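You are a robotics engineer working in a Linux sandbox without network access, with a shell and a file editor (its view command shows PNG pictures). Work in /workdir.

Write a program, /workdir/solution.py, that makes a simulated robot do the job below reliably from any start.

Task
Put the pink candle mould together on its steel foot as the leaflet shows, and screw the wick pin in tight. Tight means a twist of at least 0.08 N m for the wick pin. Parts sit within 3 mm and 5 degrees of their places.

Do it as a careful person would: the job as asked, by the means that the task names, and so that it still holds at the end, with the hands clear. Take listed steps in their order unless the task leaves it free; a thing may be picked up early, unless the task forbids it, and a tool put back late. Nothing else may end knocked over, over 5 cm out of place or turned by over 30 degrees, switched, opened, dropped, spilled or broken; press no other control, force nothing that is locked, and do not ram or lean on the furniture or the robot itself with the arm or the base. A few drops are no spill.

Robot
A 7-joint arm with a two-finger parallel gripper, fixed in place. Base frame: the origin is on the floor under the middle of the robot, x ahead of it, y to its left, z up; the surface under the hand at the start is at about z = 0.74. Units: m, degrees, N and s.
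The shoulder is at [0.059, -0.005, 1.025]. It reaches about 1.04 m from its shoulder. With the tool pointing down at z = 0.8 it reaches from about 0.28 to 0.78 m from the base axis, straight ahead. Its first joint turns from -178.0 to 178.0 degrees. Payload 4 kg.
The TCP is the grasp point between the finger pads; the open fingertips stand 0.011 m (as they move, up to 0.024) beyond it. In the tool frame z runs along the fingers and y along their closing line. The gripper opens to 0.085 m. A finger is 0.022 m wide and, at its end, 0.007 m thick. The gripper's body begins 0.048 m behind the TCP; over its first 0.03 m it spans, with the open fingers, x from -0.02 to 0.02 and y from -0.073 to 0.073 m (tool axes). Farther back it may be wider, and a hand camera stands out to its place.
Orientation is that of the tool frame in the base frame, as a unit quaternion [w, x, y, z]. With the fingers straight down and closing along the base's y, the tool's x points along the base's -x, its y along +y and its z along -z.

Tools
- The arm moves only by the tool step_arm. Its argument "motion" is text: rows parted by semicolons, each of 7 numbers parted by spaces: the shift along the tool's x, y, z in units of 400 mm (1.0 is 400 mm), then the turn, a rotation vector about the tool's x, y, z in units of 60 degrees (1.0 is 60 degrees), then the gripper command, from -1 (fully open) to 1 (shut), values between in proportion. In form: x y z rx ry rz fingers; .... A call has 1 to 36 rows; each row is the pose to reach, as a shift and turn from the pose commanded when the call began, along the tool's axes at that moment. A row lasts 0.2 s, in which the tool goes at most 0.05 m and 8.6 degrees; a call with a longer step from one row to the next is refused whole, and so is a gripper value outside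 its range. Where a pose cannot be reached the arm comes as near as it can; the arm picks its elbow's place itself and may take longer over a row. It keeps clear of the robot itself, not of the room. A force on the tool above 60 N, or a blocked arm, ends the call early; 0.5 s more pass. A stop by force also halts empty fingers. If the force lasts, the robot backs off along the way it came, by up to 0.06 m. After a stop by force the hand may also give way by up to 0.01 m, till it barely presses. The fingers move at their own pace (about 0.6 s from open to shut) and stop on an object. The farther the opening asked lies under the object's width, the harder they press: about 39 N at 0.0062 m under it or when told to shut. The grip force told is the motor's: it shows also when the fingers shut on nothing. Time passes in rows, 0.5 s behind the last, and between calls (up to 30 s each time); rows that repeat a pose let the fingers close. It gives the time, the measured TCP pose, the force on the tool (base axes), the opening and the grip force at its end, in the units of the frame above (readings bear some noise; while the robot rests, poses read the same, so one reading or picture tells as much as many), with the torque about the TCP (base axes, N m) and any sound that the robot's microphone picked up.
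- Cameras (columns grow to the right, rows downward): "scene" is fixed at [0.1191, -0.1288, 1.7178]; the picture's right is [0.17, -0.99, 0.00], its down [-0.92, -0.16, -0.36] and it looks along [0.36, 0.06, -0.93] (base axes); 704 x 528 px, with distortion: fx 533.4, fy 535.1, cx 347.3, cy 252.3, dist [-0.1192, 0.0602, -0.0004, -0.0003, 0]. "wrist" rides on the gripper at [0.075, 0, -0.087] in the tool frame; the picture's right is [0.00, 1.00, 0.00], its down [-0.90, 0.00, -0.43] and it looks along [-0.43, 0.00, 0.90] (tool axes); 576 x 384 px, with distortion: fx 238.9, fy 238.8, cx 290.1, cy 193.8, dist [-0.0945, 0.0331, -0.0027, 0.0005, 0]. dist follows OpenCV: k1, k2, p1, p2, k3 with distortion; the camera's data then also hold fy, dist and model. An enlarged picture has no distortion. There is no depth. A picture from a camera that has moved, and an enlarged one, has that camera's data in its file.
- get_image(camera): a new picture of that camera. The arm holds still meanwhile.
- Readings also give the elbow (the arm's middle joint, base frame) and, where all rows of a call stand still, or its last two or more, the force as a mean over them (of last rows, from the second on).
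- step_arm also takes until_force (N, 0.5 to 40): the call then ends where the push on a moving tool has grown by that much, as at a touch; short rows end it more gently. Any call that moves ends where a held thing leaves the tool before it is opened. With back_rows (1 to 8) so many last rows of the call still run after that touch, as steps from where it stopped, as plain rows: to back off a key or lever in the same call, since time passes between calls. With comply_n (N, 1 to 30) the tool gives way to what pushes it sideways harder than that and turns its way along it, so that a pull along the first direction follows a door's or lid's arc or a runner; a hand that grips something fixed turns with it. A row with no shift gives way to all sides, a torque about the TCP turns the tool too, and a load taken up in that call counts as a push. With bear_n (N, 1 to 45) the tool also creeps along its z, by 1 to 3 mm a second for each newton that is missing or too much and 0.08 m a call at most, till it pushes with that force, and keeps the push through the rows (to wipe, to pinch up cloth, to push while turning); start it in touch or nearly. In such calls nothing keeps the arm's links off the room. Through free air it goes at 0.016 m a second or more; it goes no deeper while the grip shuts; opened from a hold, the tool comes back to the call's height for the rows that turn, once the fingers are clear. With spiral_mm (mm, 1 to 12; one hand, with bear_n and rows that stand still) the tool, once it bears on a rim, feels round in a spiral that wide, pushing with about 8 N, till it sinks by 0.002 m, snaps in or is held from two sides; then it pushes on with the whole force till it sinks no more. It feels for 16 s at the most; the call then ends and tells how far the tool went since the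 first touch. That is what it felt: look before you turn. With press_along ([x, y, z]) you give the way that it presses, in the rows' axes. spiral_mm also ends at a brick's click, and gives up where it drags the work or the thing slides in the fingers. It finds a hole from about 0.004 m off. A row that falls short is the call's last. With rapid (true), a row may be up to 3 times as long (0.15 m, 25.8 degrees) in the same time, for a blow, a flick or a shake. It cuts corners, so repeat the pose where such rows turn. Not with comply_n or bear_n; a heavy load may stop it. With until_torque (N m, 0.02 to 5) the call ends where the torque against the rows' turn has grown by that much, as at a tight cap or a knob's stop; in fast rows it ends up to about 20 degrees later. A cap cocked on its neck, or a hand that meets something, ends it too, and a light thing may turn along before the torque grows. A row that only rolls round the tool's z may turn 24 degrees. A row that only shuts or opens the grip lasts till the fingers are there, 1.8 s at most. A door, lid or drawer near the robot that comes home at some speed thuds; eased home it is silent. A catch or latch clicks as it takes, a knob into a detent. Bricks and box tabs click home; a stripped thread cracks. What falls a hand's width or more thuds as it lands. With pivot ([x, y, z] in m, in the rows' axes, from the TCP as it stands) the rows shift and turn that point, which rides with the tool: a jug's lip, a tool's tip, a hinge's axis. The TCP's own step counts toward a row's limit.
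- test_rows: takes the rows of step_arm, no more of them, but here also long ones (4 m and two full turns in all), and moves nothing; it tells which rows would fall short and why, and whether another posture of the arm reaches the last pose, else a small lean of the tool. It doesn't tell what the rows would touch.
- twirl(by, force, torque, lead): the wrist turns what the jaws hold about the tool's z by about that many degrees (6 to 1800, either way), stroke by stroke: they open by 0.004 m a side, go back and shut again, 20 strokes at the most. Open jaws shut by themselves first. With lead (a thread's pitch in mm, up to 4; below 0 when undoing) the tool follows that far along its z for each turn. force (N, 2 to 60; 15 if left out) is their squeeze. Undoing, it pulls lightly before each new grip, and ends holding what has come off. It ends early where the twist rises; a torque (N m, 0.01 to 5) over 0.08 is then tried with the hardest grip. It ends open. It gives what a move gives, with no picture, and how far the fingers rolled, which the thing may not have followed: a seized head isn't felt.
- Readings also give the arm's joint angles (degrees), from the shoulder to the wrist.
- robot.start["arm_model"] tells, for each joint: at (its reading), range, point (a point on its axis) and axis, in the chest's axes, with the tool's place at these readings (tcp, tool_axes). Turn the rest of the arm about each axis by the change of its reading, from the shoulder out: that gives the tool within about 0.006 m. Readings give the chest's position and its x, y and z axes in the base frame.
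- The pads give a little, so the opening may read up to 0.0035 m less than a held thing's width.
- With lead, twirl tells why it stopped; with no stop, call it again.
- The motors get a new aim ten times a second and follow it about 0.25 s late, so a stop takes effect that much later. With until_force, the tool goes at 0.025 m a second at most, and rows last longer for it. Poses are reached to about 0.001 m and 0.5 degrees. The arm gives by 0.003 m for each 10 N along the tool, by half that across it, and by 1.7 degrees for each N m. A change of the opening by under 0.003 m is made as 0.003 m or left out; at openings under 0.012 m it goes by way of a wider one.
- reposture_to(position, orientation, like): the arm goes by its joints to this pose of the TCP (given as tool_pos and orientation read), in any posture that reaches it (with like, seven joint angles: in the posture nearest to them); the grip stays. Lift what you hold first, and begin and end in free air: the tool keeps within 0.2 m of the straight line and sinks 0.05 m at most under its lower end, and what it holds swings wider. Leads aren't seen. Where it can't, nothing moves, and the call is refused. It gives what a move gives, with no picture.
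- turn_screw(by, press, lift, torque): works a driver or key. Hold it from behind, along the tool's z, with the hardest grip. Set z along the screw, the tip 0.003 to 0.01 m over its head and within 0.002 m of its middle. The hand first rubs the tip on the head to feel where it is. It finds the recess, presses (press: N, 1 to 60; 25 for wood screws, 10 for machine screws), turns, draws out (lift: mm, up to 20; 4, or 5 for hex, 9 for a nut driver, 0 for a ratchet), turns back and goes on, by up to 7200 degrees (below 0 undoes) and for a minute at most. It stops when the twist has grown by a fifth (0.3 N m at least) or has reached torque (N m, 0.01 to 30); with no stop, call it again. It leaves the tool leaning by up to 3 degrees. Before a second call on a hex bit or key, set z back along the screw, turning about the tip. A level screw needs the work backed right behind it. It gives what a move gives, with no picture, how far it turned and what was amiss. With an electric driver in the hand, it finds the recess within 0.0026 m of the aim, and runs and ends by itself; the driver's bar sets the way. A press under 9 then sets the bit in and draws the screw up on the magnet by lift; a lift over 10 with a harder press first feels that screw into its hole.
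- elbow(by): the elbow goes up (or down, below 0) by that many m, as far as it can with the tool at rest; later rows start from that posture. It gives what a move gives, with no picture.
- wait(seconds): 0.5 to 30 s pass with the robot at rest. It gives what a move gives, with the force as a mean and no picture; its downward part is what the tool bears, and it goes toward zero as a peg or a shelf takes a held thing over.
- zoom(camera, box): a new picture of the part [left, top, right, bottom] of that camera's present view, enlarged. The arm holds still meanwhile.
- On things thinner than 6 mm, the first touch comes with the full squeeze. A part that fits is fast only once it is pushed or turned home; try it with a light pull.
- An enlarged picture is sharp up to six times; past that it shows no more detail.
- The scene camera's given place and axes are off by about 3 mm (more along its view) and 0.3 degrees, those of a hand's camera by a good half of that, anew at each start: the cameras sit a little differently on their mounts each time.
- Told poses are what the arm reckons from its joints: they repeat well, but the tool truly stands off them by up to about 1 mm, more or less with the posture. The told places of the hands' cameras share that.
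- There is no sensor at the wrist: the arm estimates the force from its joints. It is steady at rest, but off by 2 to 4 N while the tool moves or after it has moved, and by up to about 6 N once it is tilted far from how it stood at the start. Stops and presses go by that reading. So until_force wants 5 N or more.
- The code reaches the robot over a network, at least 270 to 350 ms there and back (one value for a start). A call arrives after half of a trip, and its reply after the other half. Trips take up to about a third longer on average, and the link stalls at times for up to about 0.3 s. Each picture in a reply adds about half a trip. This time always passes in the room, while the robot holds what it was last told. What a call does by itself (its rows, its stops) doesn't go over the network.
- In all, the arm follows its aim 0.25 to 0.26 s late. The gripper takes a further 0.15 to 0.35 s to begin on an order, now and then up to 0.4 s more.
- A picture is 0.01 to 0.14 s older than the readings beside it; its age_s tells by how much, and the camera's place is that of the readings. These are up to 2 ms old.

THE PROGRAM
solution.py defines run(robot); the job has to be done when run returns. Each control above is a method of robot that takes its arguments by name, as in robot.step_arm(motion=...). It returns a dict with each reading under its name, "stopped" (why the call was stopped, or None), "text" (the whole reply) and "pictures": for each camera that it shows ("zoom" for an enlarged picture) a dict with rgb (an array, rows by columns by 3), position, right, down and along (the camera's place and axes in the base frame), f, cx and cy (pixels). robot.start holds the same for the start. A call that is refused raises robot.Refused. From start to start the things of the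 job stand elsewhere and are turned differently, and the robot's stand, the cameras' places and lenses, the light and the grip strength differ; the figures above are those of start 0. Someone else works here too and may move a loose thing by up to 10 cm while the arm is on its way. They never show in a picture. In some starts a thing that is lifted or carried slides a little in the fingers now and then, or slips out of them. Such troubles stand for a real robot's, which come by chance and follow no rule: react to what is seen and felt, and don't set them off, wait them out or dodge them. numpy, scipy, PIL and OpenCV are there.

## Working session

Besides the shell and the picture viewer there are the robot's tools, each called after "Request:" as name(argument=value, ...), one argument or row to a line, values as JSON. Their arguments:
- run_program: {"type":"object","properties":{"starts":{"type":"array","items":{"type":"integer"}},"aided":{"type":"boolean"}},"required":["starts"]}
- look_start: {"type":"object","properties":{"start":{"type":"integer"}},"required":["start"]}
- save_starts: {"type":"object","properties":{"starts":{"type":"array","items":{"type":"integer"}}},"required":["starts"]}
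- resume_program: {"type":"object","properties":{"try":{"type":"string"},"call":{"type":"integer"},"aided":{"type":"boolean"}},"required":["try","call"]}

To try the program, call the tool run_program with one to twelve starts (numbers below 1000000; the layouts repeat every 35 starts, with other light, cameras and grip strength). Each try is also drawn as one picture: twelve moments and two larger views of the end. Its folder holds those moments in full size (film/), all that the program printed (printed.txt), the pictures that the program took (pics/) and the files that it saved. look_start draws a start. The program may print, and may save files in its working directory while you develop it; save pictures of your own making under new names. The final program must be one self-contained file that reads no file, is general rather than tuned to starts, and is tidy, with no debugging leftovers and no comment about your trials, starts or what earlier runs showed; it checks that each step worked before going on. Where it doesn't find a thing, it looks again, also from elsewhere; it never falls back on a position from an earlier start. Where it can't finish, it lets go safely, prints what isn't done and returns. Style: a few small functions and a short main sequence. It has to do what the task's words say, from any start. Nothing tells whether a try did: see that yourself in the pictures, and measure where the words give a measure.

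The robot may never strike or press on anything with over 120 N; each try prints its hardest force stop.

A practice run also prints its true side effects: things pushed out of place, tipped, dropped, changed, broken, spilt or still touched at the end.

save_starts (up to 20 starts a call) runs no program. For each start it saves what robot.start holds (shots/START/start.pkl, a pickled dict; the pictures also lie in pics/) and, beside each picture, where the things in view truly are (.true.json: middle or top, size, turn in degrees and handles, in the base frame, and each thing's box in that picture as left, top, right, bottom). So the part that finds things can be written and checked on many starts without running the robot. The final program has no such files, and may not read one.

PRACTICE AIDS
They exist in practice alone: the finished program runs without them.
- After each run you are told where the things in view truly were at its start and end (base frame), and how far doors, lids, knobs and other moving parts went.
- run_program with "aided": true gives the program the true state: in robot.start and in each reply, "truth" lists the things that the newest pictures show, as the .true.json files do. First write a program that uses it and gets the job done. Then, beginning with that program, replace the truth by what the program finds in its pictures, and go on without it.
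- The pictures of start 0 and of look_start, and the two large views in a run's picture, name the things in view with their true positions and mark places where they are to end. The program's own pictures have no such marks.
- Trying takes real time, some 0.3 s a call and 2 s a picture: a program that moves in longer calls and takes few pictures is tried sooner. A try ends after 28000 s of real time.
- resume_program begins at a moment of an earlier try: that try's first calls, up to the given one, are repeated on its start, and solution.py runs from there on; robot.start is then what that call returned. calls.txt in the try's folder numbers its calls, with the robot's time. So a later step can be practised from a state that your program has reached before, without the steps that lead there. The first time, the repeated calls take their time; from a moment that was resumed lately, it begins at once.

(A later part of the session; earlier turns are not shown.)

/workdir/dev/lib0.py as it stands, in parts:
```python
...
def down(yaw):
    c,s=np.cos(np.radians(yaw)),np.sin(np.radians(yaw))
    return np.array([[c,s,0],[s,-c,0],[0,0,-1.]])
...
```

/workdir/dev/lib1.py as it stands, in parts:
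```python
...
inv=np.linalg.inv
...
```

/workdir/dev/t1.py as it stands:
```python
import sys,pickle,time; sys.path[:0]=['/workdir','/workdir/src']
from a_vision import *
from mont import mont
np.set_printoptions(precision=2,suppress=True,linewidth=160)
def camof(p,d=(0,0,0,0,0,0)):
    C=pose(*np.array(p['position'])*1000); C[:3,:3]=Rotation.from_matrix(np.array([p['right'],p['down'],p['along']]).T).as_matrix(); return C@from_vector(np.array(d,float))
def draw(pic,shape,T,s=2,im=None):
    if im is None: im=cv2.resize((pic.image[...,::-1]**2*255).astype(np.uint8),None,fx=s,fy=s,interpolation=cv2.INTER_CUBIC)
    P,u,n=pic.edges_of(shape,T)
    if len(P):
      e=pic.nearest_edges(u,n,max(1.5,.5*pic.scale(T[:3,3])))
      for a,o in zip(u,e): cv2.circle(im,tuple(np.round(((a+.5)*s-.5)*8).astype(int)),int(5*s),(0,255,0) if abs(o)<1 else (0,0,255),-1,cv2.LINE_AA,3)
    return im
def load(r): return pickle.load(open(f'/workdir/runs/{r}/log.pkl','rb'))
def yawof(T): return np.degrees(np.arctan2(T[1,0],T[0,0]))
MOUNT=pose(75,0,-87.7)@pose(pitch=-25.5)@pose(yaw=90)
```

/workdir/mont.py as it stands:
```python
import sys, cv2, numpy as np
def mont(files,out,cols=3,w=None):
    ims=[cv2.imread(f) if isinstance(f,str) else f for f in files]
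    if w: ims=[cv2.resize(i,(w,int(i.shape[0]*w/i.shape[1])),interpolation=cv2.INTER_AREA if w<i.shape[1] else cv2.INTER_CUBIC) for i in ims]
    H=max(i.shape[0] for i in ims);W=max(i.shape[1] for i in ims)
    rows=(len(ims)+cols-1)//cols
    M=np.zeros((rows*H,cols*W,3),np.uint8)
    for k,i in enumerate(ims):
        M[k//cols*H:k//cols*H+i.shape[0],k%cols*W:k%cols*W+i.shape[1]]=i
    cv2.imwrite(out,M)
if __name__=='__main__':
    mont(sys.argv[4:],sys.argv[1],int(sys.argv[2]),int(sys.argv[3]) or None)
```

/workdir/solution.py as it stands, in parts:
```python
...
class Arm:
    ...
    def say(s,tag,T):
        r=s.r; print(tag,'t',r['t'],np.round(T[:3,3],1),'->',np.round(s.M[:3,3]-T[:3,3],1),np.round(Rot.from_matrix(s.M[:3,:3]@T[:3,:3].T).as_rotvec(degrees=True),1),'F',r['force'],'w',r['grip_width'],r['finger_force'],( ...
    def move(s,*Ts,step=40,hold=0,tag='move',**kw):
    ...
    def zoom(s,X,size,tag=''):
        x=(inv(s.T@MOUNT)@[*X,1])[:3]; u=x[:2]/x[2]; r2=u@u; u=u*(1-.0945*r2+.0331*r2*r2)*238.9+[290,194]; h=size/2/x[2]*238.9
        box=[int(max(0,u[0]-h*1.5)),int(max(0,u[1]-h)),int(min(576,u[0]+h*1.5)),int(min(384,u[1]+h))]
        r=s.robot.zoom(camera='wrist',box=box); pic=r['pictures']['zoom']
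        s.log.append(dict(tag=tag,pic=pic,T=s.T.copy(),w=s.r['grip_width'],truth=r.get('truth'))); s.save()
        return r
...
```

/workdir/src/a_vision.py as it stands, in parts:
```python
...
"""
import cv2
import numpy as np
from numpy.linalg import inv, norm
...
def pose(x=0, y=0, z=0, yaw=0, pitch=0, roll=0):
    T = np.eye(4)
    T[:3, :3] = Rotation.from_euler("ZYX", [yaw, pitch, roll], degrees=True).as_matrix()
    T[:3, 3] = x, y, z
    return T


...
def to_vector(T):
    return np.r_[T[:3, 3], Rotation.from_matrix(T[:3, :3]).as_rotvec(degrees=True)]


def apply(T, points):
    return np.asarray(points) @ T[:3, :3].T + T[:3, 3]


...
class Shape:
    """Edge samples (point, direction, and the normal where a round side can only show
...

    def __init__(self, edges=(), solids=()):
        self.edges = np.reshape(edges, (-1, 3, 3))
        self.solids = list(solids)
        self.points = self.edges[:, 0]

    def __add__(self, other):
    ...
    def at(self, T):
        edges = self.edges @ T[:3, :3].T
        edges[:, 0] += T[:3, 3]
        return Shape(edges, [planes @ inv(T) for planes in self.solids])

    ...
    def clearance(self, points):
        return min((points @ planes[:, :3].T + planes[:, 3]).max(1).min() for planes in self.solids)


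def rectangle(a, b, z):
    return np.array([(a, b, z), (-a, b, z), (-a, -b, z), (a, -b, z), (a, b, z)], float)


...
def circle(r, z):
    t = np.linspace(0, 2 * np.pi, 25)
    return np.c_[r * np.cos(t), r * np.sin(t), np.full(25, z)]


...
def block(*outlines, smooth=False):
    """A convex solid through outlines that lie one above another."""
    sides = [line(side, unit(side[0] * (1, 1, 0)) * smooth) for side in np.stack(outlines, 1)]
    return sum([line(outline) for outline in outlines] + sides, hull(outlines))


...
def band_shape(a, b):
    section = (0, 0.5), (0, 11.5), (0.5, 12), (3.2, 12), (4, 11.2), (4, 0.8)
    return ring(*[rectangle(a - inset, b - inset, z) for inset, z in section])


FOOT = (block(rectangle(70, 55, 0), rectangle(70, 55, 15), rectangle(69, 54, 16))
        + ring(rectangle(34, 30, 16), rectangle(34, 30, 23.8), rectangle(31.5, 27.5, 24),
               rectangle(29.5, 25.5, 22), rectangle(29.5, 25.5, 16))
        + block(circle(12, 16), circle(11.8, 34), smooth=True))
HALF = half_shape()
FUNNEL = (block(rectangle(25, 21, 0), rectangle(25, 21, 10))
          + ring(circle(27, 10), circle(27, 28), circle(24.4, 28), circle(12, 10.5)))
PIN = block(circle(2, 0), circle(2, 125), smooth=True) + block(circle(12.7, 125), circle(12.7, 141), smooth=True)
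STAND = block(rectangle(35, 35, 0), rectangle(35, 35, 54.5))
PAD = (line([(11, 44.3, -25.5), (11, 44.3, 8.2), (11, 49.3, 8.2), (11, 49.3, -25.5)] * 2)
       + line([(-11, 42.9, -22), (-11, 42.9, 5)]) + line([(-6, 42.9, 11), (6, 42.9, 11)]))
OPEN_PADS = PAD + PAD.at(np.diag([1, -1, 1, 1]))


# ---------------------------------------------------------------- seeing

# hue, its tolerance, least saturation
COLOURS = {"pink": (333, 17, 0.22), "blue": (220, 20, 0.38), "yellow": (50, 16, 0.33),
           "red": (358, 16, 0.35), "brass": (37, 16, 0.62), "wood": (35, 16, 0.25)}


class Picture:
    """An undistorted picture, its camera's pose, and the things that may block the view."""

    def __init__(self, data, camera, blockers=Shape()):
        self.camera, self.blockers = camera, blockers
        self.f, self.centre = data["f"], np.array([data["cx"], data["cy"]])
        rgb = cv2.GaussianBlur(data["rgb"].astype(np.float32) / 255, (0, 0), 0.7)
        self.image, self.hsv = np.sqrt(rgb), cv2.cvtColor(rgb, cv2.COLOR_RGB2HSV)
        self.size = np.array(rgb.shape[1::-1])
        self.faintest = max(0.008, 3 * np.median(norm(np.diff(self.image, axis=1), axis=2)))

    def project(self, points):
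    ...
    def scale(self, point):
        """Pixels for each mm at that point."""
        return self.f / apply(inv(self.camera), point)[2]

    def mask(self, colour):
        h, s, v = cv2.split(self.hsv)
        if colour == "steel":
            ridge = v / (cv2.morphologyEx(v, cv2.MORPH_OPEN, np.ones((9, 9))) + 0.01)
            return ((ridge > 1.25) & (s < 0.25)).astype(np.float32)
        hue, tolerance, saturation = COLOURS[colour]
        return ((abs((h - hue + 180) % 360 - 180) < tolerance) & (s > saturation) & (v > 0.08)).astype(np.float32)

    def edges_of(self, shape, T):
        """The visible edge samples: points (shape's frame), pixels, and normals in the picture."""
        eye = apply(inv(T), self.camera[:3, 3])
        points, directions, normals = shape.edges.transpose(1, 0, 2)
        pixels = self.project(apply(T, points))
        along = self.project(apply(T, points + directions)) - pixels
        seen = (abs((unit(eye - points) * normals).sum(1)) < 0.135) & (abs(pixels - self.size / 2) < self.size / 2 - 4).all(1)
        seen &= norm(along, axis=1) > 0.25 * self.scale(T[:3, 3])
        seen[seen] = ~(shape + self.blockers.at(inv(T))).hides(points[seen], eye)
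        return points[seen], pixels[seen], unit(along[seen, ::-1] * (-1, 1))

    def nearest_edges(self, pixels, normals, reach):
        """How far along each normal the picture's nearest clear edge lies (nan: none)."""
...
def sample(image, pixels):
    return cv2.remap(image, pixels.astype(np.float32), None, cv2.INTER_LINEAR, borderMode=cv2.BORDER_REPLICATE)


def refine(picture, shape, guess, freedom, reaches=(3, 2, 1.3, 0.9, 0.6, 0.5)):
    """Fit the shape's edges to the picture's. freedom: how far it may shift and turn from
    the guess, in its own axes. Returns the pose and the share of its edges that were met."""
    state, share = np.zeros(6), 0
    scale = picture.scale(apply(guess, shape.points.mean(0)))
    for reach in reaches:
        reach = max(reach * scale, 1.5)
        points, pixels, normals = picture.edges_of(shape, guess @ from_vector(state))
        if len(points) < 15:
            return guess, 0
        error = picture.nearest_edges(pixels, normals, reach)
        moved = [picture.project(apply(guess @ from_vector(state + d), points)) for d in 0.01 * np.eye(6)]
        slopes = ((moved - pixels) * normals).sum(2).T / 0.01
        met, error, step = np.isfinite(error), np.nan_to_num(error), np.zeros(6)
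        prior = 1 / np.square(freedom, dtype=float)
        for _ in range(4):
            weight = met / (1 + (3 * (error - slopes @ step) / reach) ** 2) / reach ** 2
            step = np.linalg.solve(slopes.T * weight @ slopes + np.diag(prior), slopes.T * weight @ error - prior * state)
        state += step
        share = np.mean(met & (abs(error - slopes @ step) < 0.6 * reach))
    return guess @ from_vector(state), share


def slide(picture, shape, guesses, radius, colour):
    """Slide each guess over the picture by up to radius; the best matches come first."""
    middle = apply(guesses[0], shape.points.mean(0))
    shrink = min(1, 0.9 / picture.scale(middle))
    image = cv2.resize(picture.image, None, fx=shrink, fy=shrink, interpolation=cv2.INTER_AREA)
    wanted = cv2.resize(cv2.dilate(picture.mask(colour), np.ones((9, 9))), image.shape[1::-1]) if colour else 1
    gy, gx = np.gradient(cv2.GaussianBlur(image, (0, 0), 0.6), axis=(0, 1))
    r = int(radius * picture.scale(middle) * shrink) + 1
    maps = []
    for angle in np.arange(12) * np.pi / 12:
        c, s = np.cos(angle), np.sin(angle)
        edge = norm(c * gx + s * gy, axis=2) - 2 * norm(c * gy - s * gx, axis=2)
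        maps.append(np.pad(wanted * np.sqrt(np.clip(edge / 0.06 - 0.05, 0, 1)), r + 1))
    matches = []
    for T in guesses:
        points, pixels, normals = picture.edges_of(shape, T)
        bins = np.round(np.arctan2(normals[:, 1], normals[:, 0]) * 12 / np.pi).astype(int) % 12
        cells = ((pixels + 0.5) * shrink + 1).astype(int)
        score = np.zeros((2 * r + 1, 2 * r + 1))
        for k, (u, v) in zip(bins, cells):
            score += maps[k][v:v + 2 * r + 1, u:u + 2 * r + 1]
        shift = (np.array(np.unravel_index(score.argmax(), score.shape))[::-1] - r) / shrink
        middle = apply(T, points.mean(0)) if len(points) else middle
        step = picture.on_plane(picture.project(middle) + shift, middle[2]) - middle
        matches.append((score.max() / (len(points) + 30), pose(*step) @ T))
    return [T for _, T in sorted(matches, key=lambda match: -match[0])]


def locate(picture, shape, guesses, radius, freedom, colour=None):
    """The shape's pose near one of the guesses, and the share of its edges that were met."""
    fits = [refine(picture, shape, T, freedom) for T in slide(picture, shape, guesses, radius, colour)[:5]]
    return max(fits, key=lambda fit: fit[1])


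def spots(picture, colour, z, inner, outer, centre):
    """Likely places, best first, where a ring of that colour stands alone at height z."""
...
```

```bash
cd /workdir; cat > dev/t3.py <<'E'
from t1 import *
SPEC={'pink mould half':(HALF,'pink',360),'blue mould band':(band_shape(31,27),'blue',180),'yellow mould band':(band_shape(28.5,24.5),'yellow',180),'red mould band':(band_shape(26,22),'red',180),
'mould funnel':(FUNNEL,None,180),'steel mould foot':(FOOT,None,180),'wick pin':(STAND,'wood',90)}
res={}
for s in (0,5,8):
    L=load(f'006_start{s}')
    for l in L:
        if 'truth' not in l: continue
        c=np.array(l['truth']['centre'])*1000; pic=Picture(l['pic'],camof(l['pic']))
        for n,(shape,col,per) in SPEC.items():
            if n==l['tag']: continue
            F,sh=locate(pic,shape,[pose(c[0],c[1],740,y+1)@pose(-14.5*(shape is HALF)) for y in range(0,per,6)],22,[20,20,.3,.1,.1,20],col)
            res.setdefault(n,[]).append((round(sh,2),l['tag'][:6]))
for n,v in res.items(): print(n,sorted(v)[::-1][:5])
E
python3 dev/t3.py
```

```text
blue mould band [(np.float64(0.2), 'pink m'), (np.float64(0.12), 'steel '), (np.float64(0.12), 'pink m'), (np.float64(0.11), 'wick p'), (np.float64(0.11), 'steel ')]
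yellow mould band [(np.float64(0.5), 'steel '), (np.float64(0.46), 'steel '), (np.float64(0.37), 'steel '), (np.float64(0.28), 'wick p'), (np.float64(0.27), 'wick p')]
red mould band [(np.float64(0.3), 'pink m'), (np.float64(0.29), 'pink m'), (np.float64(0.27), 'pink m'), (np.float64(0.25), 'pink m'), (np.float64(0.24), 'pink m')]
mould funnel [(np.float64(0.41), 'steel '), (np.float64(0.34), 'steel '), (np.float64(0.31), 'pink m'), (np.float64(0.29), 'red mo'), (np.float64(0.29), 'blue m')]
steel mould foot [(np.float64(0.22), 'yellow'), (np.float64(0.21), 'yellow'), (np.float64(0.21), 'wick p'), (np.float64(0.2), 'wick p'), (np.float64(0.17), 'yellow')]
wick pin [(np.float64(0.38), 'yellow'), (np.float64(0.38), 'steel '), (np.float64(0.32), 'steel '), (np.float64(0.28), 'yellow'), (np.float64(0.26), 'pink m')]
pink mould half [(np.float64(0.2), 'steel '), (np.float64(0.14), 'steel '), (np.float64(0.14), 'steel '), (np.float64(0.13), 'wick p'), (np.float64(0.12), 'red mo')]
```

```bash
cd /workdir; cat > dev/t2.py <<'E'
from t1 import *
import json
s=pickle.load(open('shots/0/start.pkl','rb')); w=s['pictures']['wrist']; print({k:v for k,v in w.items() if k!='rgb'})
p=s['pictures']['scene']; C=camof(p)
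K=np.array([[p['f'],0,p['cx']],[0,p['fy'],p['cy']],[0,0,1]])
def ray(u):
    x=cv2.undistortPoints(np.array([[u]],float),K,np.array(p['dist']))[0,0]; return C[:3,3],C[:3,:3]@[*x,1]
for u,z in(((261,138),740),((456,181),740),((495,37),1005)):
    c,d=ray(u); X=c+d*(z-c[2])/d[2]; print(X,apply(inv(pose(793,-55,740,-5)),X))
for s in range(20):
    st=pickle.load(open(f'shots/{s}/start.pkl','rb')); q=st['orientation']; T=pose(*np.array(st['tool_pos'])*1000); T[:3,:3]=Rotation.from_quat([*q[1:],q[0]]).as_matrix()
    if s<6: print(T[:3,3],to_vector(inv(MOUNT)@inv(T)@camof(st['pictures']['wrist'])))
E
python3 dev/t2.py
```

```text
{'position': array([0.34, 0.15, 1.18]), 'right': array([ 0.,  1., -0.]), 'down': array([ 0.9 , -0.  ,  0.43]), 'along': array([ 0.43, -0.  , -0.9 ]), 'f': 238.9, 'cx': 290.1, 'cy': 193.8, 'fy': 238.8, 'dist': array([-0.09,  0.03, -0.  ,  0.  ,  0.  ]), 'model': 'radial', 'age_s': 0.081}
[721.87 163.56 740.  ] [-89.91 211.52   0.  ]
[ 688.   -261.91  740.  ] [ -86.57 -215.27    0.  ]
[ 832.62 -269.46 1005.  ] [  58.16 -210.19  265.  ]
[ 419.7  151.3 1087.3] [-0.08  0.45 -0.06  0.05  0.05  0.06]
[ 433.2  153.8 1120.1] [-0.8   0.18 -0.14  0.06 -0.05  0.  ]
[ 375.9 -264.6 1127.4] [ 0.7   0.72  0.12  0.06 -0.17  0.01]
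[ 352.5  294.8 1048.9] [ 1.08 -0.27 -0.13  0.02 -0.1  -0.01]
[ 438.5  266.1 1086.8] [-0.4  -0.77 -0.7   0.11 -0.09 -0.02]
[ 468.5  276.1 1067.7] [-0.4   0.26 -0.37 -0.01 -0.12  0.06]
```

```bash
cd /workdir; python3 - <<'E'
s=open('src/a_vision.py').read()
s=s.replace('''    def __init__(self, edges=(), solids=()):
        self.edges = np.reshape(edges, (-1, 3, 3))
        self.solids = list(solids)
        self.points = self.edges[:, 0]
''','''    def __init__(self, edges=(), solids=()):
        self.edges = np.reshape(edges, (-1, 3, 3))
        self.solids = list(solids)
        self.points = self.edges[:, 0]
''')
s=s.replace('''PAD = (line''','''LEAFLET = block(rectangle(2, 211, 0), rectangle(2, 211, 303)).at(pose(2, pitch=29))
PAD = (line''')
s=s.replace('''OPEN_PADS = PAD + PAD.at(np.diag([1, -1, 1, 1]))
''','''OPEN_PADS = PAD + PAD.at(np.diag([1, -1, 1, 1]))


def fingertip(width):
    """How far the fingertips stand beyond the TCP at that opening."""
    return np.interp(width, (25, 44, 54, 62, 70, 85), (24, 22, 20.2, 18.4, 16, 11))


@functools.cache
def hand(width):
    """The gripper with its camera and the wrist, in the tool frame."""
    def box(x0, x1, y0, y1, z0, z1):
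        return block(*[rectangle((x1 - x0) / 2, (y1 - y0) / 2, z) + ((x0 + x1) / 2, (y0 + y1) / 2, 0) for z in (z0, z1)])

    y, z = width / 2, fingertip(width)
    finger = (box(-11, 11, y, y + 7, z - 37, z) + box(-8, 8, y + 7, y + 13, z - 45, z - 8)
              + box(-19, 19, y + 3, y + 33, z - 85, z - 42))
    return (finger + finger.at(pose(yaw=180)) + box(-20, 20, -40, 40, -100, -48) + box(-53, 38, -38, 38, -120, -82)
            + box(62, 97, -13, 13, -115, -83) + box(-46, 80, -46, 46, -300, -120))
''')
s=s.replace("import cv2\n","import functools\n\nimport cv2\n",1)
s=s.replace("def refine(picture, shape, guess, freedom, reaches=(3, 2, 1.3, 0.9, 0.6, 0.5)):","def refine(picture, shape, guess, freedom, colour=None):")
s=s.replace("    for reach in reaches:\n","    for reach in (3, 2, 1.3, 0.9, 0.6, 0.5):\n")
s=s.replace("        met, error, step = np.isfinite(error), np.nan_to_num(error), np.zeros(6)\n","""        met = np.isfinite(error) & (sample(picture.near(colour), (pixels + np.nan_to_num(error)[:, None] * normals)[None])[0] > 0)
        error, step = np.nan_to_num(error), np.zeros(6)
""")
s=s.replace("""    def edges_of(self""","""    def near(self, colour):
        if colour not in self.regions:
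            self.regions[colour] = cv2.dilate(self.mask(colour), np.ones((7, 7)))
        return self.regions[colour]

    def edges_of(self""")
s=s.replace("        self.size = np.array(rgb.shape[1::-1])\n","        self.size = np.array(rgb.shape[1::-1])\n        self.regions = dict.fromkeys((None, \"steel\", \"brass\"), np.ones_like(rgb[..., 0]))\n")
s=s.replace("cv2.resize(cv2.dilate(picture.mask(colour), np.ones((9, 9))), image.shape[1::-1]) if colour else 1","cv2.resize(picture.near(colour), image.shape[1::-1])")
s=s.replace("refine(picture, shape, T, freedom) for T in slide","refine(picture, shape, T, freedom, colour) for T in slide")
open('src/a_vision.py','w').write(s)
E
cat > src/b_arm.py <<'E'


# ---------------------------------------------------------------- the arm

TABLE = 740
DOWN = pose(roll=180)                                   # fingers down, camera toward +x
MOUNT = pose(75.1, 0, -87.7, pitch=-25.5) @ pose(yaw=90)  # the wrist camera as told, in the tool frame
SHOULDER, WRIST, REACH = np.array([60, 0, 1025]), (0, 0, -309.5), 722
OPEN = 85.2


class Setback(Exception):
    """A step did not work out."""


def raised(T, height):
    return pose(z=height) @ T


def lean(T):
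    """The angle between a tool's z and straight down."""
    return np.degrees(np.arccos(np.clip(-T[2, 2], -1, 1)))


def bearing(T):
    return np.degrees(np.arctan2(T[1, 3], T[0, 3] - SHOULDER[0]))


def wrist_roll(T):
    """About where the last joint stands at that tool pose."""
    return (np.degrees(np.arctan2(T[0, 1], -T[1, 1])) - bearing(T) + 180) % 360 - 180


def stretch(T):
    return norm(apply(T, WRIST) - SHOULDER)


def within_reach(T):
    """The same place, with the hand leaning toward the robot as far as the arm's length asks."""
    frame = pose(*T[:3, 3], yaw=bearing(T))
    for angle in range(45):
        leaning = frame @ pose(pitch=-angle) @ inv(frame) @ T
        if stretch(leaning) <= REACH:
            break
    return leaning


class Arm:
    def __init__(self, robot):
        self.robot, self.opening, self.correction = robot, OPEN, np.eye(4)
        self.lens = robot.start["pictures"]["wrist"]
        self.holding = None
        self.read(robot.start)

    def read(self, reply, aim=None):
        """Take over a reply. Unless the move was stopped, its aim is exacter than the reading."""
        self.width, self.stopped = 1000 * reply["grip_width"], reply["stopped"]
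        self.tool = pose(*1000 * np.array(reply["tool_pos"]))
        self.tool[:3, :3] = Rotation.from_quat(np.roll(reply["orientation"], -1)).as_matrix()
        if aim is not None and not self.stopped and norm(to_vector(inv(aim) @ self.tool)) < 2:
            self.tool = aim
        return not self.stopped

    def move(self, goal, step=30, guard=None):
        """Go straight to the goal, step mm a row. False if a force of guard N ended the move."""
        way = to_vector(inv(self.tool) @ goal)
        n = min(36, 1 + int(max(norm(way[:3]) / step, norm(way[3:]) / 6)))
        rows = [np.r_[way * k / n / np.repeat((400, 60), 3), 1 - 2 * self.opening / OPEN] for k in range(1, n + 1)]
        motion = "; ".join(" ".join(f"{v:.6f}" for v in row) for row in rows)
        return self.read(self.robot.step_arm(motion=motion, **({"until_force": guard} if guard else {})), goal)

    def grip(self, opening):
        self.opening = min(opening, OPEN)
        self.move(self.tool)

    def travel(self, goal, height):
        """Go up to that height at least, and across to above the goal."""
        if self.tool[2, 3] < height - 2:
            self.move(within_reach(raised(self.tool, height - self.tool[2, 3])))
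        goal = within_reach(raised(goal, max(0, height - goal[2, 3])))
        self.read(self.robot.reposture_to(
            position=(goal[:3, 3] / 1000).tolist(),
            orientation=np.roll(Rotation.from_matrix(goal[:3, :3]).as_quat(), 1).tolist(),
            like=[bearing(goal), 20, 0, 80, 0, 80, wrist_roll(goal)]), goal)

    def look(self, points, margin, blockers=Shape()):
        """An enlarged picture of these points. It also tells the tool's pose most exactly."""
        p = apply(inv(self.tool @ MOUNT), points)
        p[:, 2] = np.maximum(p[:, 2], 30)
        p = np.vstack([p + (margin, margin, 0), p - (margin, margin, 0)])
        K = np.array([[self.lens["f"], 0, self.lens["cx"]], [0, self.lens["fy"], self.lens["cy"]], [0, 0, 1]])
        pixels = cv2.projectPoints(p, np.zeros(3), np.zeros(3), K, np.array(self.lens["dist"]))[0][:, 0]
        size = np.array(self.lens["rgb"].shape[1::-1])
        low = np.clip(pixels.min(0), 0, size - 40)
        box = np.r_[low, np.clip(pixels.max(0), low + 40, size)].astype(int)
        data = self.robot.zoom(camera="wrist", box=box.tolist())["pictures"]["zoom"]
        camera = pose(*1000 * np.array(data["position"]))
        camera[:3, :3] = Rotation.from_matrix(np.c_[data["right"], data["down"], data["along"]]).as_matrix()
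        self.tool = camera @ inv(MOUNT)
        fingers = Shape(solids=hand(round(self.width)).at(self.tool).solids[:7])
        return Picture(data, camera @ self.correction, blockers + fingers)

    def calibrate(self):
        """Find how the camera truly sits on the hand, from the open finger pads."""
        self.grip(OPEN)
        picture = self.look(apply(self.tool, OPEN_PADS.points), 8)
        picture.blockers = Shape()
        guesses = [self.tool @ pose(*shift) for shift in np.mgrid[-3:4:3, -3:4:3, -3:4:3].reshape(3, -1).T]
        pads, share = max((refine(picture, OPEN_PADS, T, (5, 5, 5, 0.01, 0.01, 0.01)) for T in guesses), key=lambda f: f[1])
        if share > 0.7:
            self.correction = inv(self.tool @ MOUNT) @ self.tool @ inv(pads) @ picture.camera
        return share > 0.7


# ---------------------------------------------------------------- the things

RESTING = (20, 20, 0.3, 0.1, 0.1, 20)
SEEN = 0.42     # the share of its edges that a thing must show


class Thing:
    """Something on the table. ring: the height, and inner and outer radius, of the ring of
    its colour that it shows from above. period: the turn after which it looks the same."""

    def __init__(self, name, shape, colour, ring=None, period=180):
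        self.name, self.shape, self.colour, self.ring, self.period = name, shape, colour, ring, period
        self.pose = None

    def points(self):
        return apply(self.pose, self.shape.points)

    def turned(self, T):
        middle = pose(*self.shape.points.mean(0)[:2])
        return [T @ middle @ pose(yaw=yaw) @ inv(middle) for yaw in range(0, self.period, 6)]


class Part(Thing):
    """A piece of the mould. seat: its height on the foot. entry: how far above the seat it is
    still free. grips: (turn, width) for the ways to take it, fingertips at height tips."""

    def __init__(self, name, shape, colour, ring, seat, entry, tips, grips, period=180):
        super().__init__(name, shape, colour, ring, period)
        self.entry, self.tips, self.grips = entry, tips, grips
        self.seats = [pose(z=seat, yaw=yaw) for yaw in range(0, 360, min(period, 180))]
        self.seat = None

    def grasps(self):
        """(Tool pose in the part's frame, width) for each way to take it."""
        for (yaw, width), tilt in itertools.product(self.grips, range(-30, 31, 5)):
            t = np.radians(tilt)
            x, z = 0, self.tips + 11 * abs(np.sin(t))
            if self.shape is HALF:      # the pads must stay clear of the other half
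                x = 1.5 + 11 / np.cos(t) + max(0, (z - 92) * np.tan(t) * np.cos(np.radians(yaw)))
            yield pose(x, 0, z, yaw, tilt) @ DOWN @ pose(z=-fingertip(width)), width


def half():
    return Part("mould half", HALF, "pink", (46, 0, 26), 16, 21, 72, [(0, 35), (180, 35)], period=360)


def band(colour, a, b, seat):
    grips = [(0, 2 * b), (180, 2 * b), (90, 2 * a), (270, 2 * a)]
    return Part(colour + " band", band_shape(a, b), colour, (8, b - 4, a + 5), seat, 112 - seat, 2.5, grips)


class Bench:
    """What is known of the things on the table."""

    def __init__(self):
        self.foot = Thing("foot", FOOT, "brass", (30, 0, 11))
        self.stand = Thing("pin stand", STAND, "wood", (45, 0, 46), period=90)
        self.leaflet = Thing("leaflet", LEAFLET, None)
        funnel = Part("funnel", FUNNEL, "steel", (28, 22, 28), 100, 12, 12, [(yaw, 54) for yaw in range(0, 360, 45)])
        self.pin = Part("wick pin", PIN, None, None, 21, 112, 121, [(yaw, 25) for yaw in range(0, 360, 30)], period=30)
        self.parts = [half(), half(), band("blue", 31, 27, 46), band("yellow", 28.5, 24.5, 66),
                      band("red", 26, 22, 86), funnel, self.pin]

    def loose(self):
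        return [self.stand, self.leaflet] + [part for part in self.parts if part.seat is None]

    def others(self, *left_out):
        things = [thing for thing in [self.foot] + self.loose() if thing.pose is not None and thing not in left_out]
        return sum((thing.shape.at(thing.pose) for thing in things), Shape())

    def safe_height(self, hang=25):
        """The TCP's height at which something that hangs so far below it passes over all things."""
        return max(TABLE + 155, self.others(self.leaflet).points[:, 2].max(initial=0)) + 15 + hang


# ---------------------------------------------------------------- finding things

def search(arm, bench, thing, overview):
    """Look closely at each spot of the overview where the thing might be."""
    if thing is bench.leaflet:
        guesses = [pose(*bench.foot.pose[:2, 3] + (150, y), TABLE, yaw) for y in (-80, 0, 80) for yaw in range(-16, 17, 2)]
        found, share = locate(overview, LEAFLET, guesses, 80, RESTING)
        return found if share > 0.3 else None
    z, inner, outer = thing.ring
    centre = (600, -100) if thing is bench.foot else bench.foot.pose[:2, 3]
    twins = [part.pose[:2, 3] for part in bench.parts if part.shape is thing.shape and part.pose is not None]
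    for x, y in spots(overview, thing.colour, TABLE + z, inner, outer, centre):
        if any(norm(twin - (x, y)) < 35 for twin in twins):
            continue
        guesses = thing.turned(pose(x, y, TABLE) @ pose(*-thing.shape.points.mean(0)[:2]))
        picture = arm.look(apply(guesses[0], thing.shape.points), 35, bench.others())
        found, share = locate(picture, thing.shape, guesses, 24, RESTING, thing.colour)
        if share > SEEN and all(norm(twin - found[:2, 3]) > 5 for twin in twins):
            return found
    return None


def survey(arm, bench, wanted):
    """Check from above where everything stands; look from elsewhere for what is missing."""
    arm.opening = OPEN
    for x, y, z in ((400, -80, 1230), (470, -230, 1200), (470, 60, 1200), (330, -80, 1150), (560, -80, 1200)):
        arm.travel(pose(x, y, z) @ DOWN @ pose(pitch=25), bench.safe_height())
        if arm.width < OPEN - 2:
            arm.grip(OPEN)
        overview = arm.look(apply(pose(x + 260, y, TABLE), rectangle(300, 400, 0)), 0)
        things = [thing for thing in [bench.foot] + bench.loose() if thing is not bench.pin]
        for thing in things:
            if thing.pose is not None and thing is not bench.leaflet:
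                overview.blockers = bench.others(thing)
                found, share = refine(overview, thing.shape, thing.pose, RESTING, thing.colour)
                if share < SEEN or norm(found[:3, 3] - thing.pose[:3, 3]) > 6:
                    thing.pose = None
        overview.blockers = Shape()
        for thing in things:
            if thing.pose is None and (thing is bench.foot or bench.foot.pose is not None):
                thing.pose = search(arm, bench, thing, overview)
        bench.pin.pose = None if bench.stand.pose is None else raised(bench.stand.pose, 9.5)
        if bench.foot.pose is not None and wanted.pose is not None:
            return
    raise Setback(f"the {wanted.name if bench.foot.pose is not None else 'foot'} is not to be seen")


# ---------------------------------------------------------------- handling a part

def strain(T, rise):
    """How awkward a tool pose is that must also be held some way higher."""
    beyond = max(stretch(T), stretch(raised(T, rise))) - REACH
    return lean(T) + 0.04 * abs(wrist_roll(T)) + 2 * max(0, abs(wrist_roll(T)) - 150) + 10 * max(0, beyond)


def best_seat(bench, part, grasp):
    return min(part.seats, key=lambda seat: strain(bench.foot.pose @ seat @ grasp, part.entry))


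def crowding(tool, width, obstacles):
    """A cost for the hand coming close to the obstacles or the table, at that pose and on its way there."""
    near = obstacles.points[norm(obstacles.points - tool[:3, 3], axis=1) < 300]
    points = apply(inv(tool), near)
    gap = hand(width).clearance(np.vstack([points + (0, 0, back) for back in (0, 20, 45)] + [(0, 0, 999)]))
    floor = apply(tool, hand(width).points)[:, 2].min() - TABLE
    return 3 * max(0, 6 - gap) + 40 * max(0, 1 - min(gap, floor))


def plan_grasp(bench, part):
    obstacles = bench.others(part)

    def cost(option):
        grasp, width = option
        placing = bench.foot.pose @ best_seat(bench, part, grasp) @ grasp
        return (strain(part.pose @ grasp, 55 if part is bench.pin else 20) + strain(placing, part.entry) + 0.3 * width
                + crowding(part.pose @ grasp, width + 14, obstacles) + crowding(placing, width + 8, obstacles)
                + 10 * (part.shape is HALF and grasp[0, 0] < 0))

    return min(part.grasps(), key=cost)


def spot_again(arm, bench, part):
    """Measure the part from close by. False if it isn't where it was."""
    if part is bench.pin:
        picture = arm.look(np.vstack([part.points(), bench.stand.points()]), 10, bench.others(bench.stand))
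        bench.stand.pose, share = locate(picture, STAND, [bench.stand.pose], 8, RESTING, "wood")
        picture.blockers += STAND.at(bench.stand.pose)
        upright = pose(*bench.stand.pose[:2, 3], TABLE + 9.5)
        upright[:3, :3] = pose(yaw=np.degrees(np.arctan2(part.pose[1, 0], part.pose[0, 0])))[:3, :3]
        leans = [upright @ pose(pitch=a, roll=b) for a in (-2, 0, 2) for b in (-2, 0, 2)]
        found, share = max((refine(picture, PIN, T, (1, 1, 0.3, 3, 3, 0.01)) for T in leans), key=lambda f: f[1])
    else:
        picture = arm.look(part.points(), 14, bench.others(part))
        guesses = part.turned(part.pose) if part.shape is FUNNEL else [part.pose]
        found, share = locate(picture, part.shape, guesses, 10, RESTING, part.colour)
        if part.period == 180 and found[:3, 0] @ part.pose[:3, 0] < 0:
            found = found @ pose(yaw=180)
    turn = norm(to_vector(inv(part.pose) @ found)[3:])
    part.pose = found if share > SEEN else None
    return share > SEEN and turn < 15


def pick(arm, bench, part):
    """Take the part and lift it. Returns the tool's pose in the part's frame."""
    grasp, width = plan_grasp(bench, part)
    back = grasp @ pose(z=-45)
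    arm.opening = width + 14
    arm.travel(part.pose @ back, bench.safe_height())
    arm.move(within_reach(part.pose @ back))
    if not spot_again(arm, bench, part):
        raise Setback(f"the {part.name} has moved")
    arm.move(part.pose @ back)
    if not arm.move(part.pose @ grasp, step=5, guard=8):
        raise Setback(f"the hand met something on its way to the {part.name}")
    arm.grip(0)
    if abs(arm.width - width) > 2.5:
        raise Setback(f"the fingers missed the {part.name}")
    arm.holding = part, part.pose @ grasp, arm.width
    part.pose = None
    arm.move(raised(arm.tool, 55 if part is bench.pin else 20), step=8)
    return grasp


def check_grip(arm):
    part, _, width = arm.holding
    if arm.width < width - 3:
        arm.holding = None
        raise Setback(f"the {part.name} slipped out of the fingers")


def measure(arm, bench, part, grasp):
    """See the held part and the mould in one picture. Returns the grasp as it is now."""
    check_grip(arm)
    foot = bench.foot
    held = part.shape.at(arm.tool @ inv(grasp))
    picture = arm.look(np.vstack([held.points, apply(foot.pose, rectangle(60, 55, 16))]), 8, bench.others(foot))
    guesses = [arm.tool @ pose(z=12) @ pose(pitch=pitch) @ pose(z=-12) @ inv(grasp) for pitch in range(-12, 13, 3)]
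    in_tool = part.shape.at(inv(grasp))
    flat = part.shape is not FUNNEL and part is not bench.pin
    freedom = (4, 0.7, 4, 0.7 if flat else 1.5, 6, 0.7 if flat else 3)
    tool, share = locate(picture, in_tool, [T @ grasp for T in guesses], 8, freedom, part.colour)
    if share < SEEN:
        raise Setback(f"the {part.name} is not to be seen in the hand")
    picture.blockers = bench.others(foot) + in_tool.at(tool)
    found, share = locate(picture, foot.shape, [foot.pose], 6, (5, 5, 0.5, 0.1, 0.1, 2))
    if share < 0.3:
        raise Setback("the foot has moved")
    foot.pose = found
    return grasp @ inv(tool) @ arm.tool


def set_in(arm, bench, part, grasp):
    """Carry the part to the mould, line it up by sight and lower it onto its seat."""
    foot, seat = bench.foot, best_seat(bench, part, grasp)
    beside = pose(4 if part.shape is HALF else 0)      # a half comes down clear of the other one
    aim = seat @ pose(0.25 if part.shape is HALF else 0)
    hang = arm.tool[2, 3] - apply(arm.tool @ inv(grasp), part.shape.points)[:, 2].min()
    arm.travel(raised(foot.pose @ seat @ beside @ grasp, part.entry + 5), bench.safe_height(hang))
    grasp = measure(arm, bench, part, grasp)
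    for guard in (8, 12, 16):
        over = raised(foot.pose @ seat @ beside @ grasp, part.entry)
        arm.move(within_reach(raised(over, max(0, arm.tool[2, 3] - over[2, 3]))))
        arm.move(over, step=5, guard=10)
        grasp = measure(arm, bench, part, grasp)
        arm.move(raised(foot.pose @ aim @ grasp, part.entry), step=3)
        if arm.move(foot.pose @ aim @ grasp, step=3, guard=guard):
            break
        arm.move(raised(foot.pose @ aim @ grasp, part.entry), step=5)
    else:
        raise Setback(f"the {part.name} does not go onto its seat")
    check_grip(arm)
    arm.grip(arm.width + 12)
    arm.holding, part.pose = None, foot.pose @ seat
    return seat


def check_seated(arm, bench, part, seat):
    """Draw back, and see that the part sits where it belongs."""
    arm.move(within_reach(arm.tool @ pose(z=-part.entry - 30 if part.colour in ("blue", "yellow", "red") else -45)), step=10)
    foot = bench.foot
    picture = arm.look(np.vstack([part.points(), apply(foot.pose, rectangle(60, 55, 16))]), 8, bench.others(foot))
    foot.pose, _ = refine(picture, foot.shape, foot.pose, (5, 5, 0.5, 0.1, 0.1, 2))
    picture.blockers = bench.others(part)
    found, share = refine(picture, part.shape, foot.pose @ seat, (1, 1, 3, 2, 2, 2), part.colour)
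    error = to_vector(inv(foot.pose @ seat) @ found)
    if share < SEEN or norm(error[:3]) > 2.2 or norm(error[3:]) > 3.5:
        raise Setback(f"the {part.name} does not sit right")
    part.seat, part.pose = seat, foot.pose @ seat
    foot.shape += part.shape.at(seat)
    for twin in bench.parts:
        if twin.shape is part.shape and twin is not part:
            twin.seats = [seat @ pose(yaw=180)]


def let_go(arm, bench):
    """Put down what the hand holds where it came from, open the fingers and rise."""
    if arm.holding:
        part, origin, _ = arm.holding
        arm.travel(origin, bench.safe_height(origin[2, 3] - TABLE + 10))
        arm.move(raised(origin, 55 if part is bench.pin else 20))
        arm.move(origin, step=3, guard=8)
        arm.holding = None
    arm.grip(max(arm.opening, arm.width + 12))
    arm.move(within_reach(arm.tool @ pose(z=-45)), step=10)


def mount(arm, bench, part):
    """Fit one part, starting afresh after a setback."""
    for _ in range(5):
        survey(arm, bench, part)
        try:
            seat = set_in(arm, bench, part, pick(arm, bench, part))
            if part is not bench.pin:
                check_seated(arm, bench, part, seat)
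            return
        except Setback as setback:
            print(f"Trying again: {setback}.")
            let_go(arm, bench)
    raise Setback(f"the {part.name} could not be fitted")


def knob_pose(arm, bench):
    """The pin as it stands in the mould."""
    pin, foot = bench.pin, bench.foot
    picture = arm.look(np.vstack([pin.points(), apply(foot.pose, rectangle(60, 55, 16))]), 8, bench.others(foot))
    foot.pose, _ = refine(picture, foot.shape, foot.pose, (5, 5, 0.5, 0.1, 0.1, 2))
    picture.blockers = bench.others(pin)
    guesses = [foot.pose @ pose(z=z) for z in (17, 19, 21, 23)]
    found, share = max((refine(picture, PIN, T, (0.3, 0.3, 4, 1, 1, 0.01)) for T in guesses), key=lambda f: f[1])
    if share < SEEN:
        raise Setback("the wick pin is not to be seen in the mould")
    return found


def screw_in(arm, bench):
    """Take the knob from straight above and turn it until it holds the torque twice running."""
    arm.grip(40)
    pin = knob_pose(arm, bench)
    yaw = np.degrees(np.arctan2(arm.tool[0, 1], -arm.tool[1, 1]))
    arm.move(pose(*apply(pin, (0, 0, 145 + 2)), yaw) @ DOWN, step=5, guard=8)
    for _ in range(6):
        reply = arm.robot.twirl(by=1800, lead=0.7, torque=0.16)
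        arm.read(reply)
        if "torque" in (reply["stopped"] or "") and reply["fingers rolled"] < 15:
            break
    else:
        raise Setback("the wick pin does not come tight")
    arm.move(within_reach(raised(arm.tool, 30)), step=10)
    if (inv(bench.foot.pose) @ knob_pose(arm, bench))[2, 3] > 19.3:
        raise Setback("the wick pin is tight before it is all the way down")


def run(robot):
    arm, bench = Arm(robot), Bench()
    try:
        arm.calibrate()
        for part in bench.parts:
            mount(arm, bench, part)
        screw_in(arm, bench)
        print("The mould is together and the wick pin is tight.")
    except (Setback, robot.Refused) as trouble:
        missing = [part.name for part in bench.parts if part.seat is None]
        print(f"Stopped: {trouble}. Not done: {', '.join(missing)}.")
        let_go(arm, bench)
    arm.move(within_reach(raised(arm.tool, 60)))
E
sed -i 's/^import functools$/import functools\nimport itertools/' src/a_vision.py
cat > src/z_debug.py <<'E'


# ======== DEV ONLY
import pickle as _pk, sys as _sys, time as _time
np.set_printoptions(precision=1,suppress=True,linewidth=200)
_S=dict(n=0,f=None,t=0,depth=0,pics=[])
def _log(*a):
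    if _S['f'] is None: _S['f']=open('log.txt','w')
    print(f"{_S['t']:6.1f}",*a,file=_S['f'],flush=True)
def _ypr(T): return np.r_[T[:3,3],Rotation.from_matrix(T[:3,:3]).as_euler('ZYX',degrees=True)]
def _overlay(pic,shape,T):
    if not hasattr(pic,'dbg'): return
    P,u,n=pic.edges_of(shape,T)
    if len(P):
        e=pic.nearest_edges(u,n,max(1.5,.5*pic.scale(T[:3,3])))
        for a,o in zip(u,e): cv2.circle(pic.dbg,tuple(np.round(a*8).astype(int)),7,(0,255,0) if abs(o)<1 else (0,0,255),-1,cv2.LINE_AA,3)
    cv2.imwrite(f'v{pic.n:03d}.jpg',pic.dbg,[cv2.IMWRITE_JPEG_QUALITY,90])
def _wrapfit(fn):
    def w(pic,shape,g,*a,**k):
        _S['depth']+=1
        try: T,s=fn(pic,shape,g,*a,**k)
        finally: _S['depth']-=1
        if _S['depth']==0:
            g0=g[len(g)//2] if isinstance(g,list) else g
            _log(f'   {fn.__name__} v{pic.n:03d}',_sys._getframe(1).f_code.co_name,len(shape.points),a[-1] if isinstance(a[-1],str) else '',f'share {s:.2f}',_ypr(T),'d',to_vector(inv(g0)@T))
            if _sys._getframe(1).f_code.co_name!='<genexpr>' or s>getattr(pic,'best',0):
                if _sys._getframe(1).f_code.co_name=='<genexpr>': pic.best=s; pic.dbg=pic.raw.copy()
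                _overlay(pic,shape,T)
        return T,s
    return w
refine=_wrapfit(refine); locate=_wrapfit(locate)
_look=Arm.look
def look(self,*a,**k):
    t0=self.tool; p=_look(self,*a,**k); _S['n']+=1; p.n=_S['n']; p.raw=(p.image[...,::-1]**2*255).astype(np.uint8); p.dbg=p.raw.copy()
    cv2.imwrite(f'v{p.n:03d}.jpg',p.dbg); _S['pics'].append(dict(n=p.n,camera=p.camera,f=p.f,centre=p.centre,tool=self.tool,width=self.width)); _pk.dump(_S['pics'],open('pics.pkl','wb'))
    return p
Arm.look=look
_read=Arm.read
def read(self,reply,aim=None):
    r=_read(self,reply,aim); _S['t']=reply['t']
    _log(_sys._getframe(2).f_code.co_name,_sys._getframe(1).f_code.co_name,_ypr(self.tool@DOWN),'' if aim is None or self.tool is aim else ('OFF',to_vector(inv(aim)@self.tool)),'w',round(self.width,1),'F',reply['force'],'j7',reply['joint angles'][-1],(reply['stopped'] or '')[:110],[l for l in reply['text'].split('\n') if l.startswith(('sound','heard','fingers rolled'))] or '')
    return r
Arm.read=read
_print=print
def print(*a,**k):
    _print(*a,**k)
    if 'file' not in k: _log('!!!',*a)
E
cat > build.sh <<'E'
#!/bin/bash
cd /workdir; if [ "$1" = final ]; then cat src/a_vision.py src/b_arm.py > solution.py; else cat src/a_vision.py src/b_arm.py src/z_debug.py > solution.py; fi; python3 -c "import solution"
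E
chmod +x build.sh; ./build.sh
```

```text
(no output)
```

Request:
run_program(
  starts=[0],
)

```text
start 0: the program ran to its end; ended at 595 s after 217 calls; force stops 0; side effects: none; picture: runs/012_start0/film.png
truly, at the start (base frame, m): pink mould half middle [0.4, -0.163, 0.786], turned 120.0 degrees; pink mould half middle [0.482, 0.026, 0.786], turned 70.0 degrees; blue mould band middle [0.587, 0.006, 0.746], turned 82.0 degrees; yellow mould band middle [0.425, -0.062, 0.746], turned 59.0 degrees; red mould band middle [0.415, -0.31, 0.746], turned 11.0 degrees; mould funnel middle [0.514, -0.301, 0.754], turned -43.0 degrees; wick pin middle [0.57, 0.128, 0.82], turned 14.0 degrees; pin stand middle [0.569, 0.129, 0.767], turned -76.0 degrees
truly, at the end (base frame, m): pink mould half middle [0.558, -0.121, 0.802], turned 90.0 degrees; pink mould half middle [0.558, -0.15, 0.802], turned -90.0 degrees; blue mould band middle [0.559, -0.135, 0.792], turned 90.0 degrees; yellow mould band middle [0.558, -0.135, 0.812], turned 90.0 degrees; red mould band middle [0.558, -0.135, 0.832], turned 91.0 degrees; mould funnel middle [0.558, -0.135, 0.854], turned -89.0 degrees; wick pin middle [0.558, -0.135, 0.827], turned -30.0 degrees; steel mould foot middle [0.558, -0.135, 0.757], turned -90.0 degrees; leaflet middle [0.793, -0.055, 0.873], turned -95.0 degrees; pin stand middle [0.569, 0.129, 0.767], turned -76.0 degrees; clear ribboned lid middle [0.61, -0.462, 0.767], turned 1.0 degrees
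Trying again: the mould half slipped out of the fingers.
Trying again: the mould half slipped out of the fingers.
Trying again: the mould half slipped out of the fingers.
Stopped: the wick pin is tight before it is all the way down. Not done: wick pin.
```

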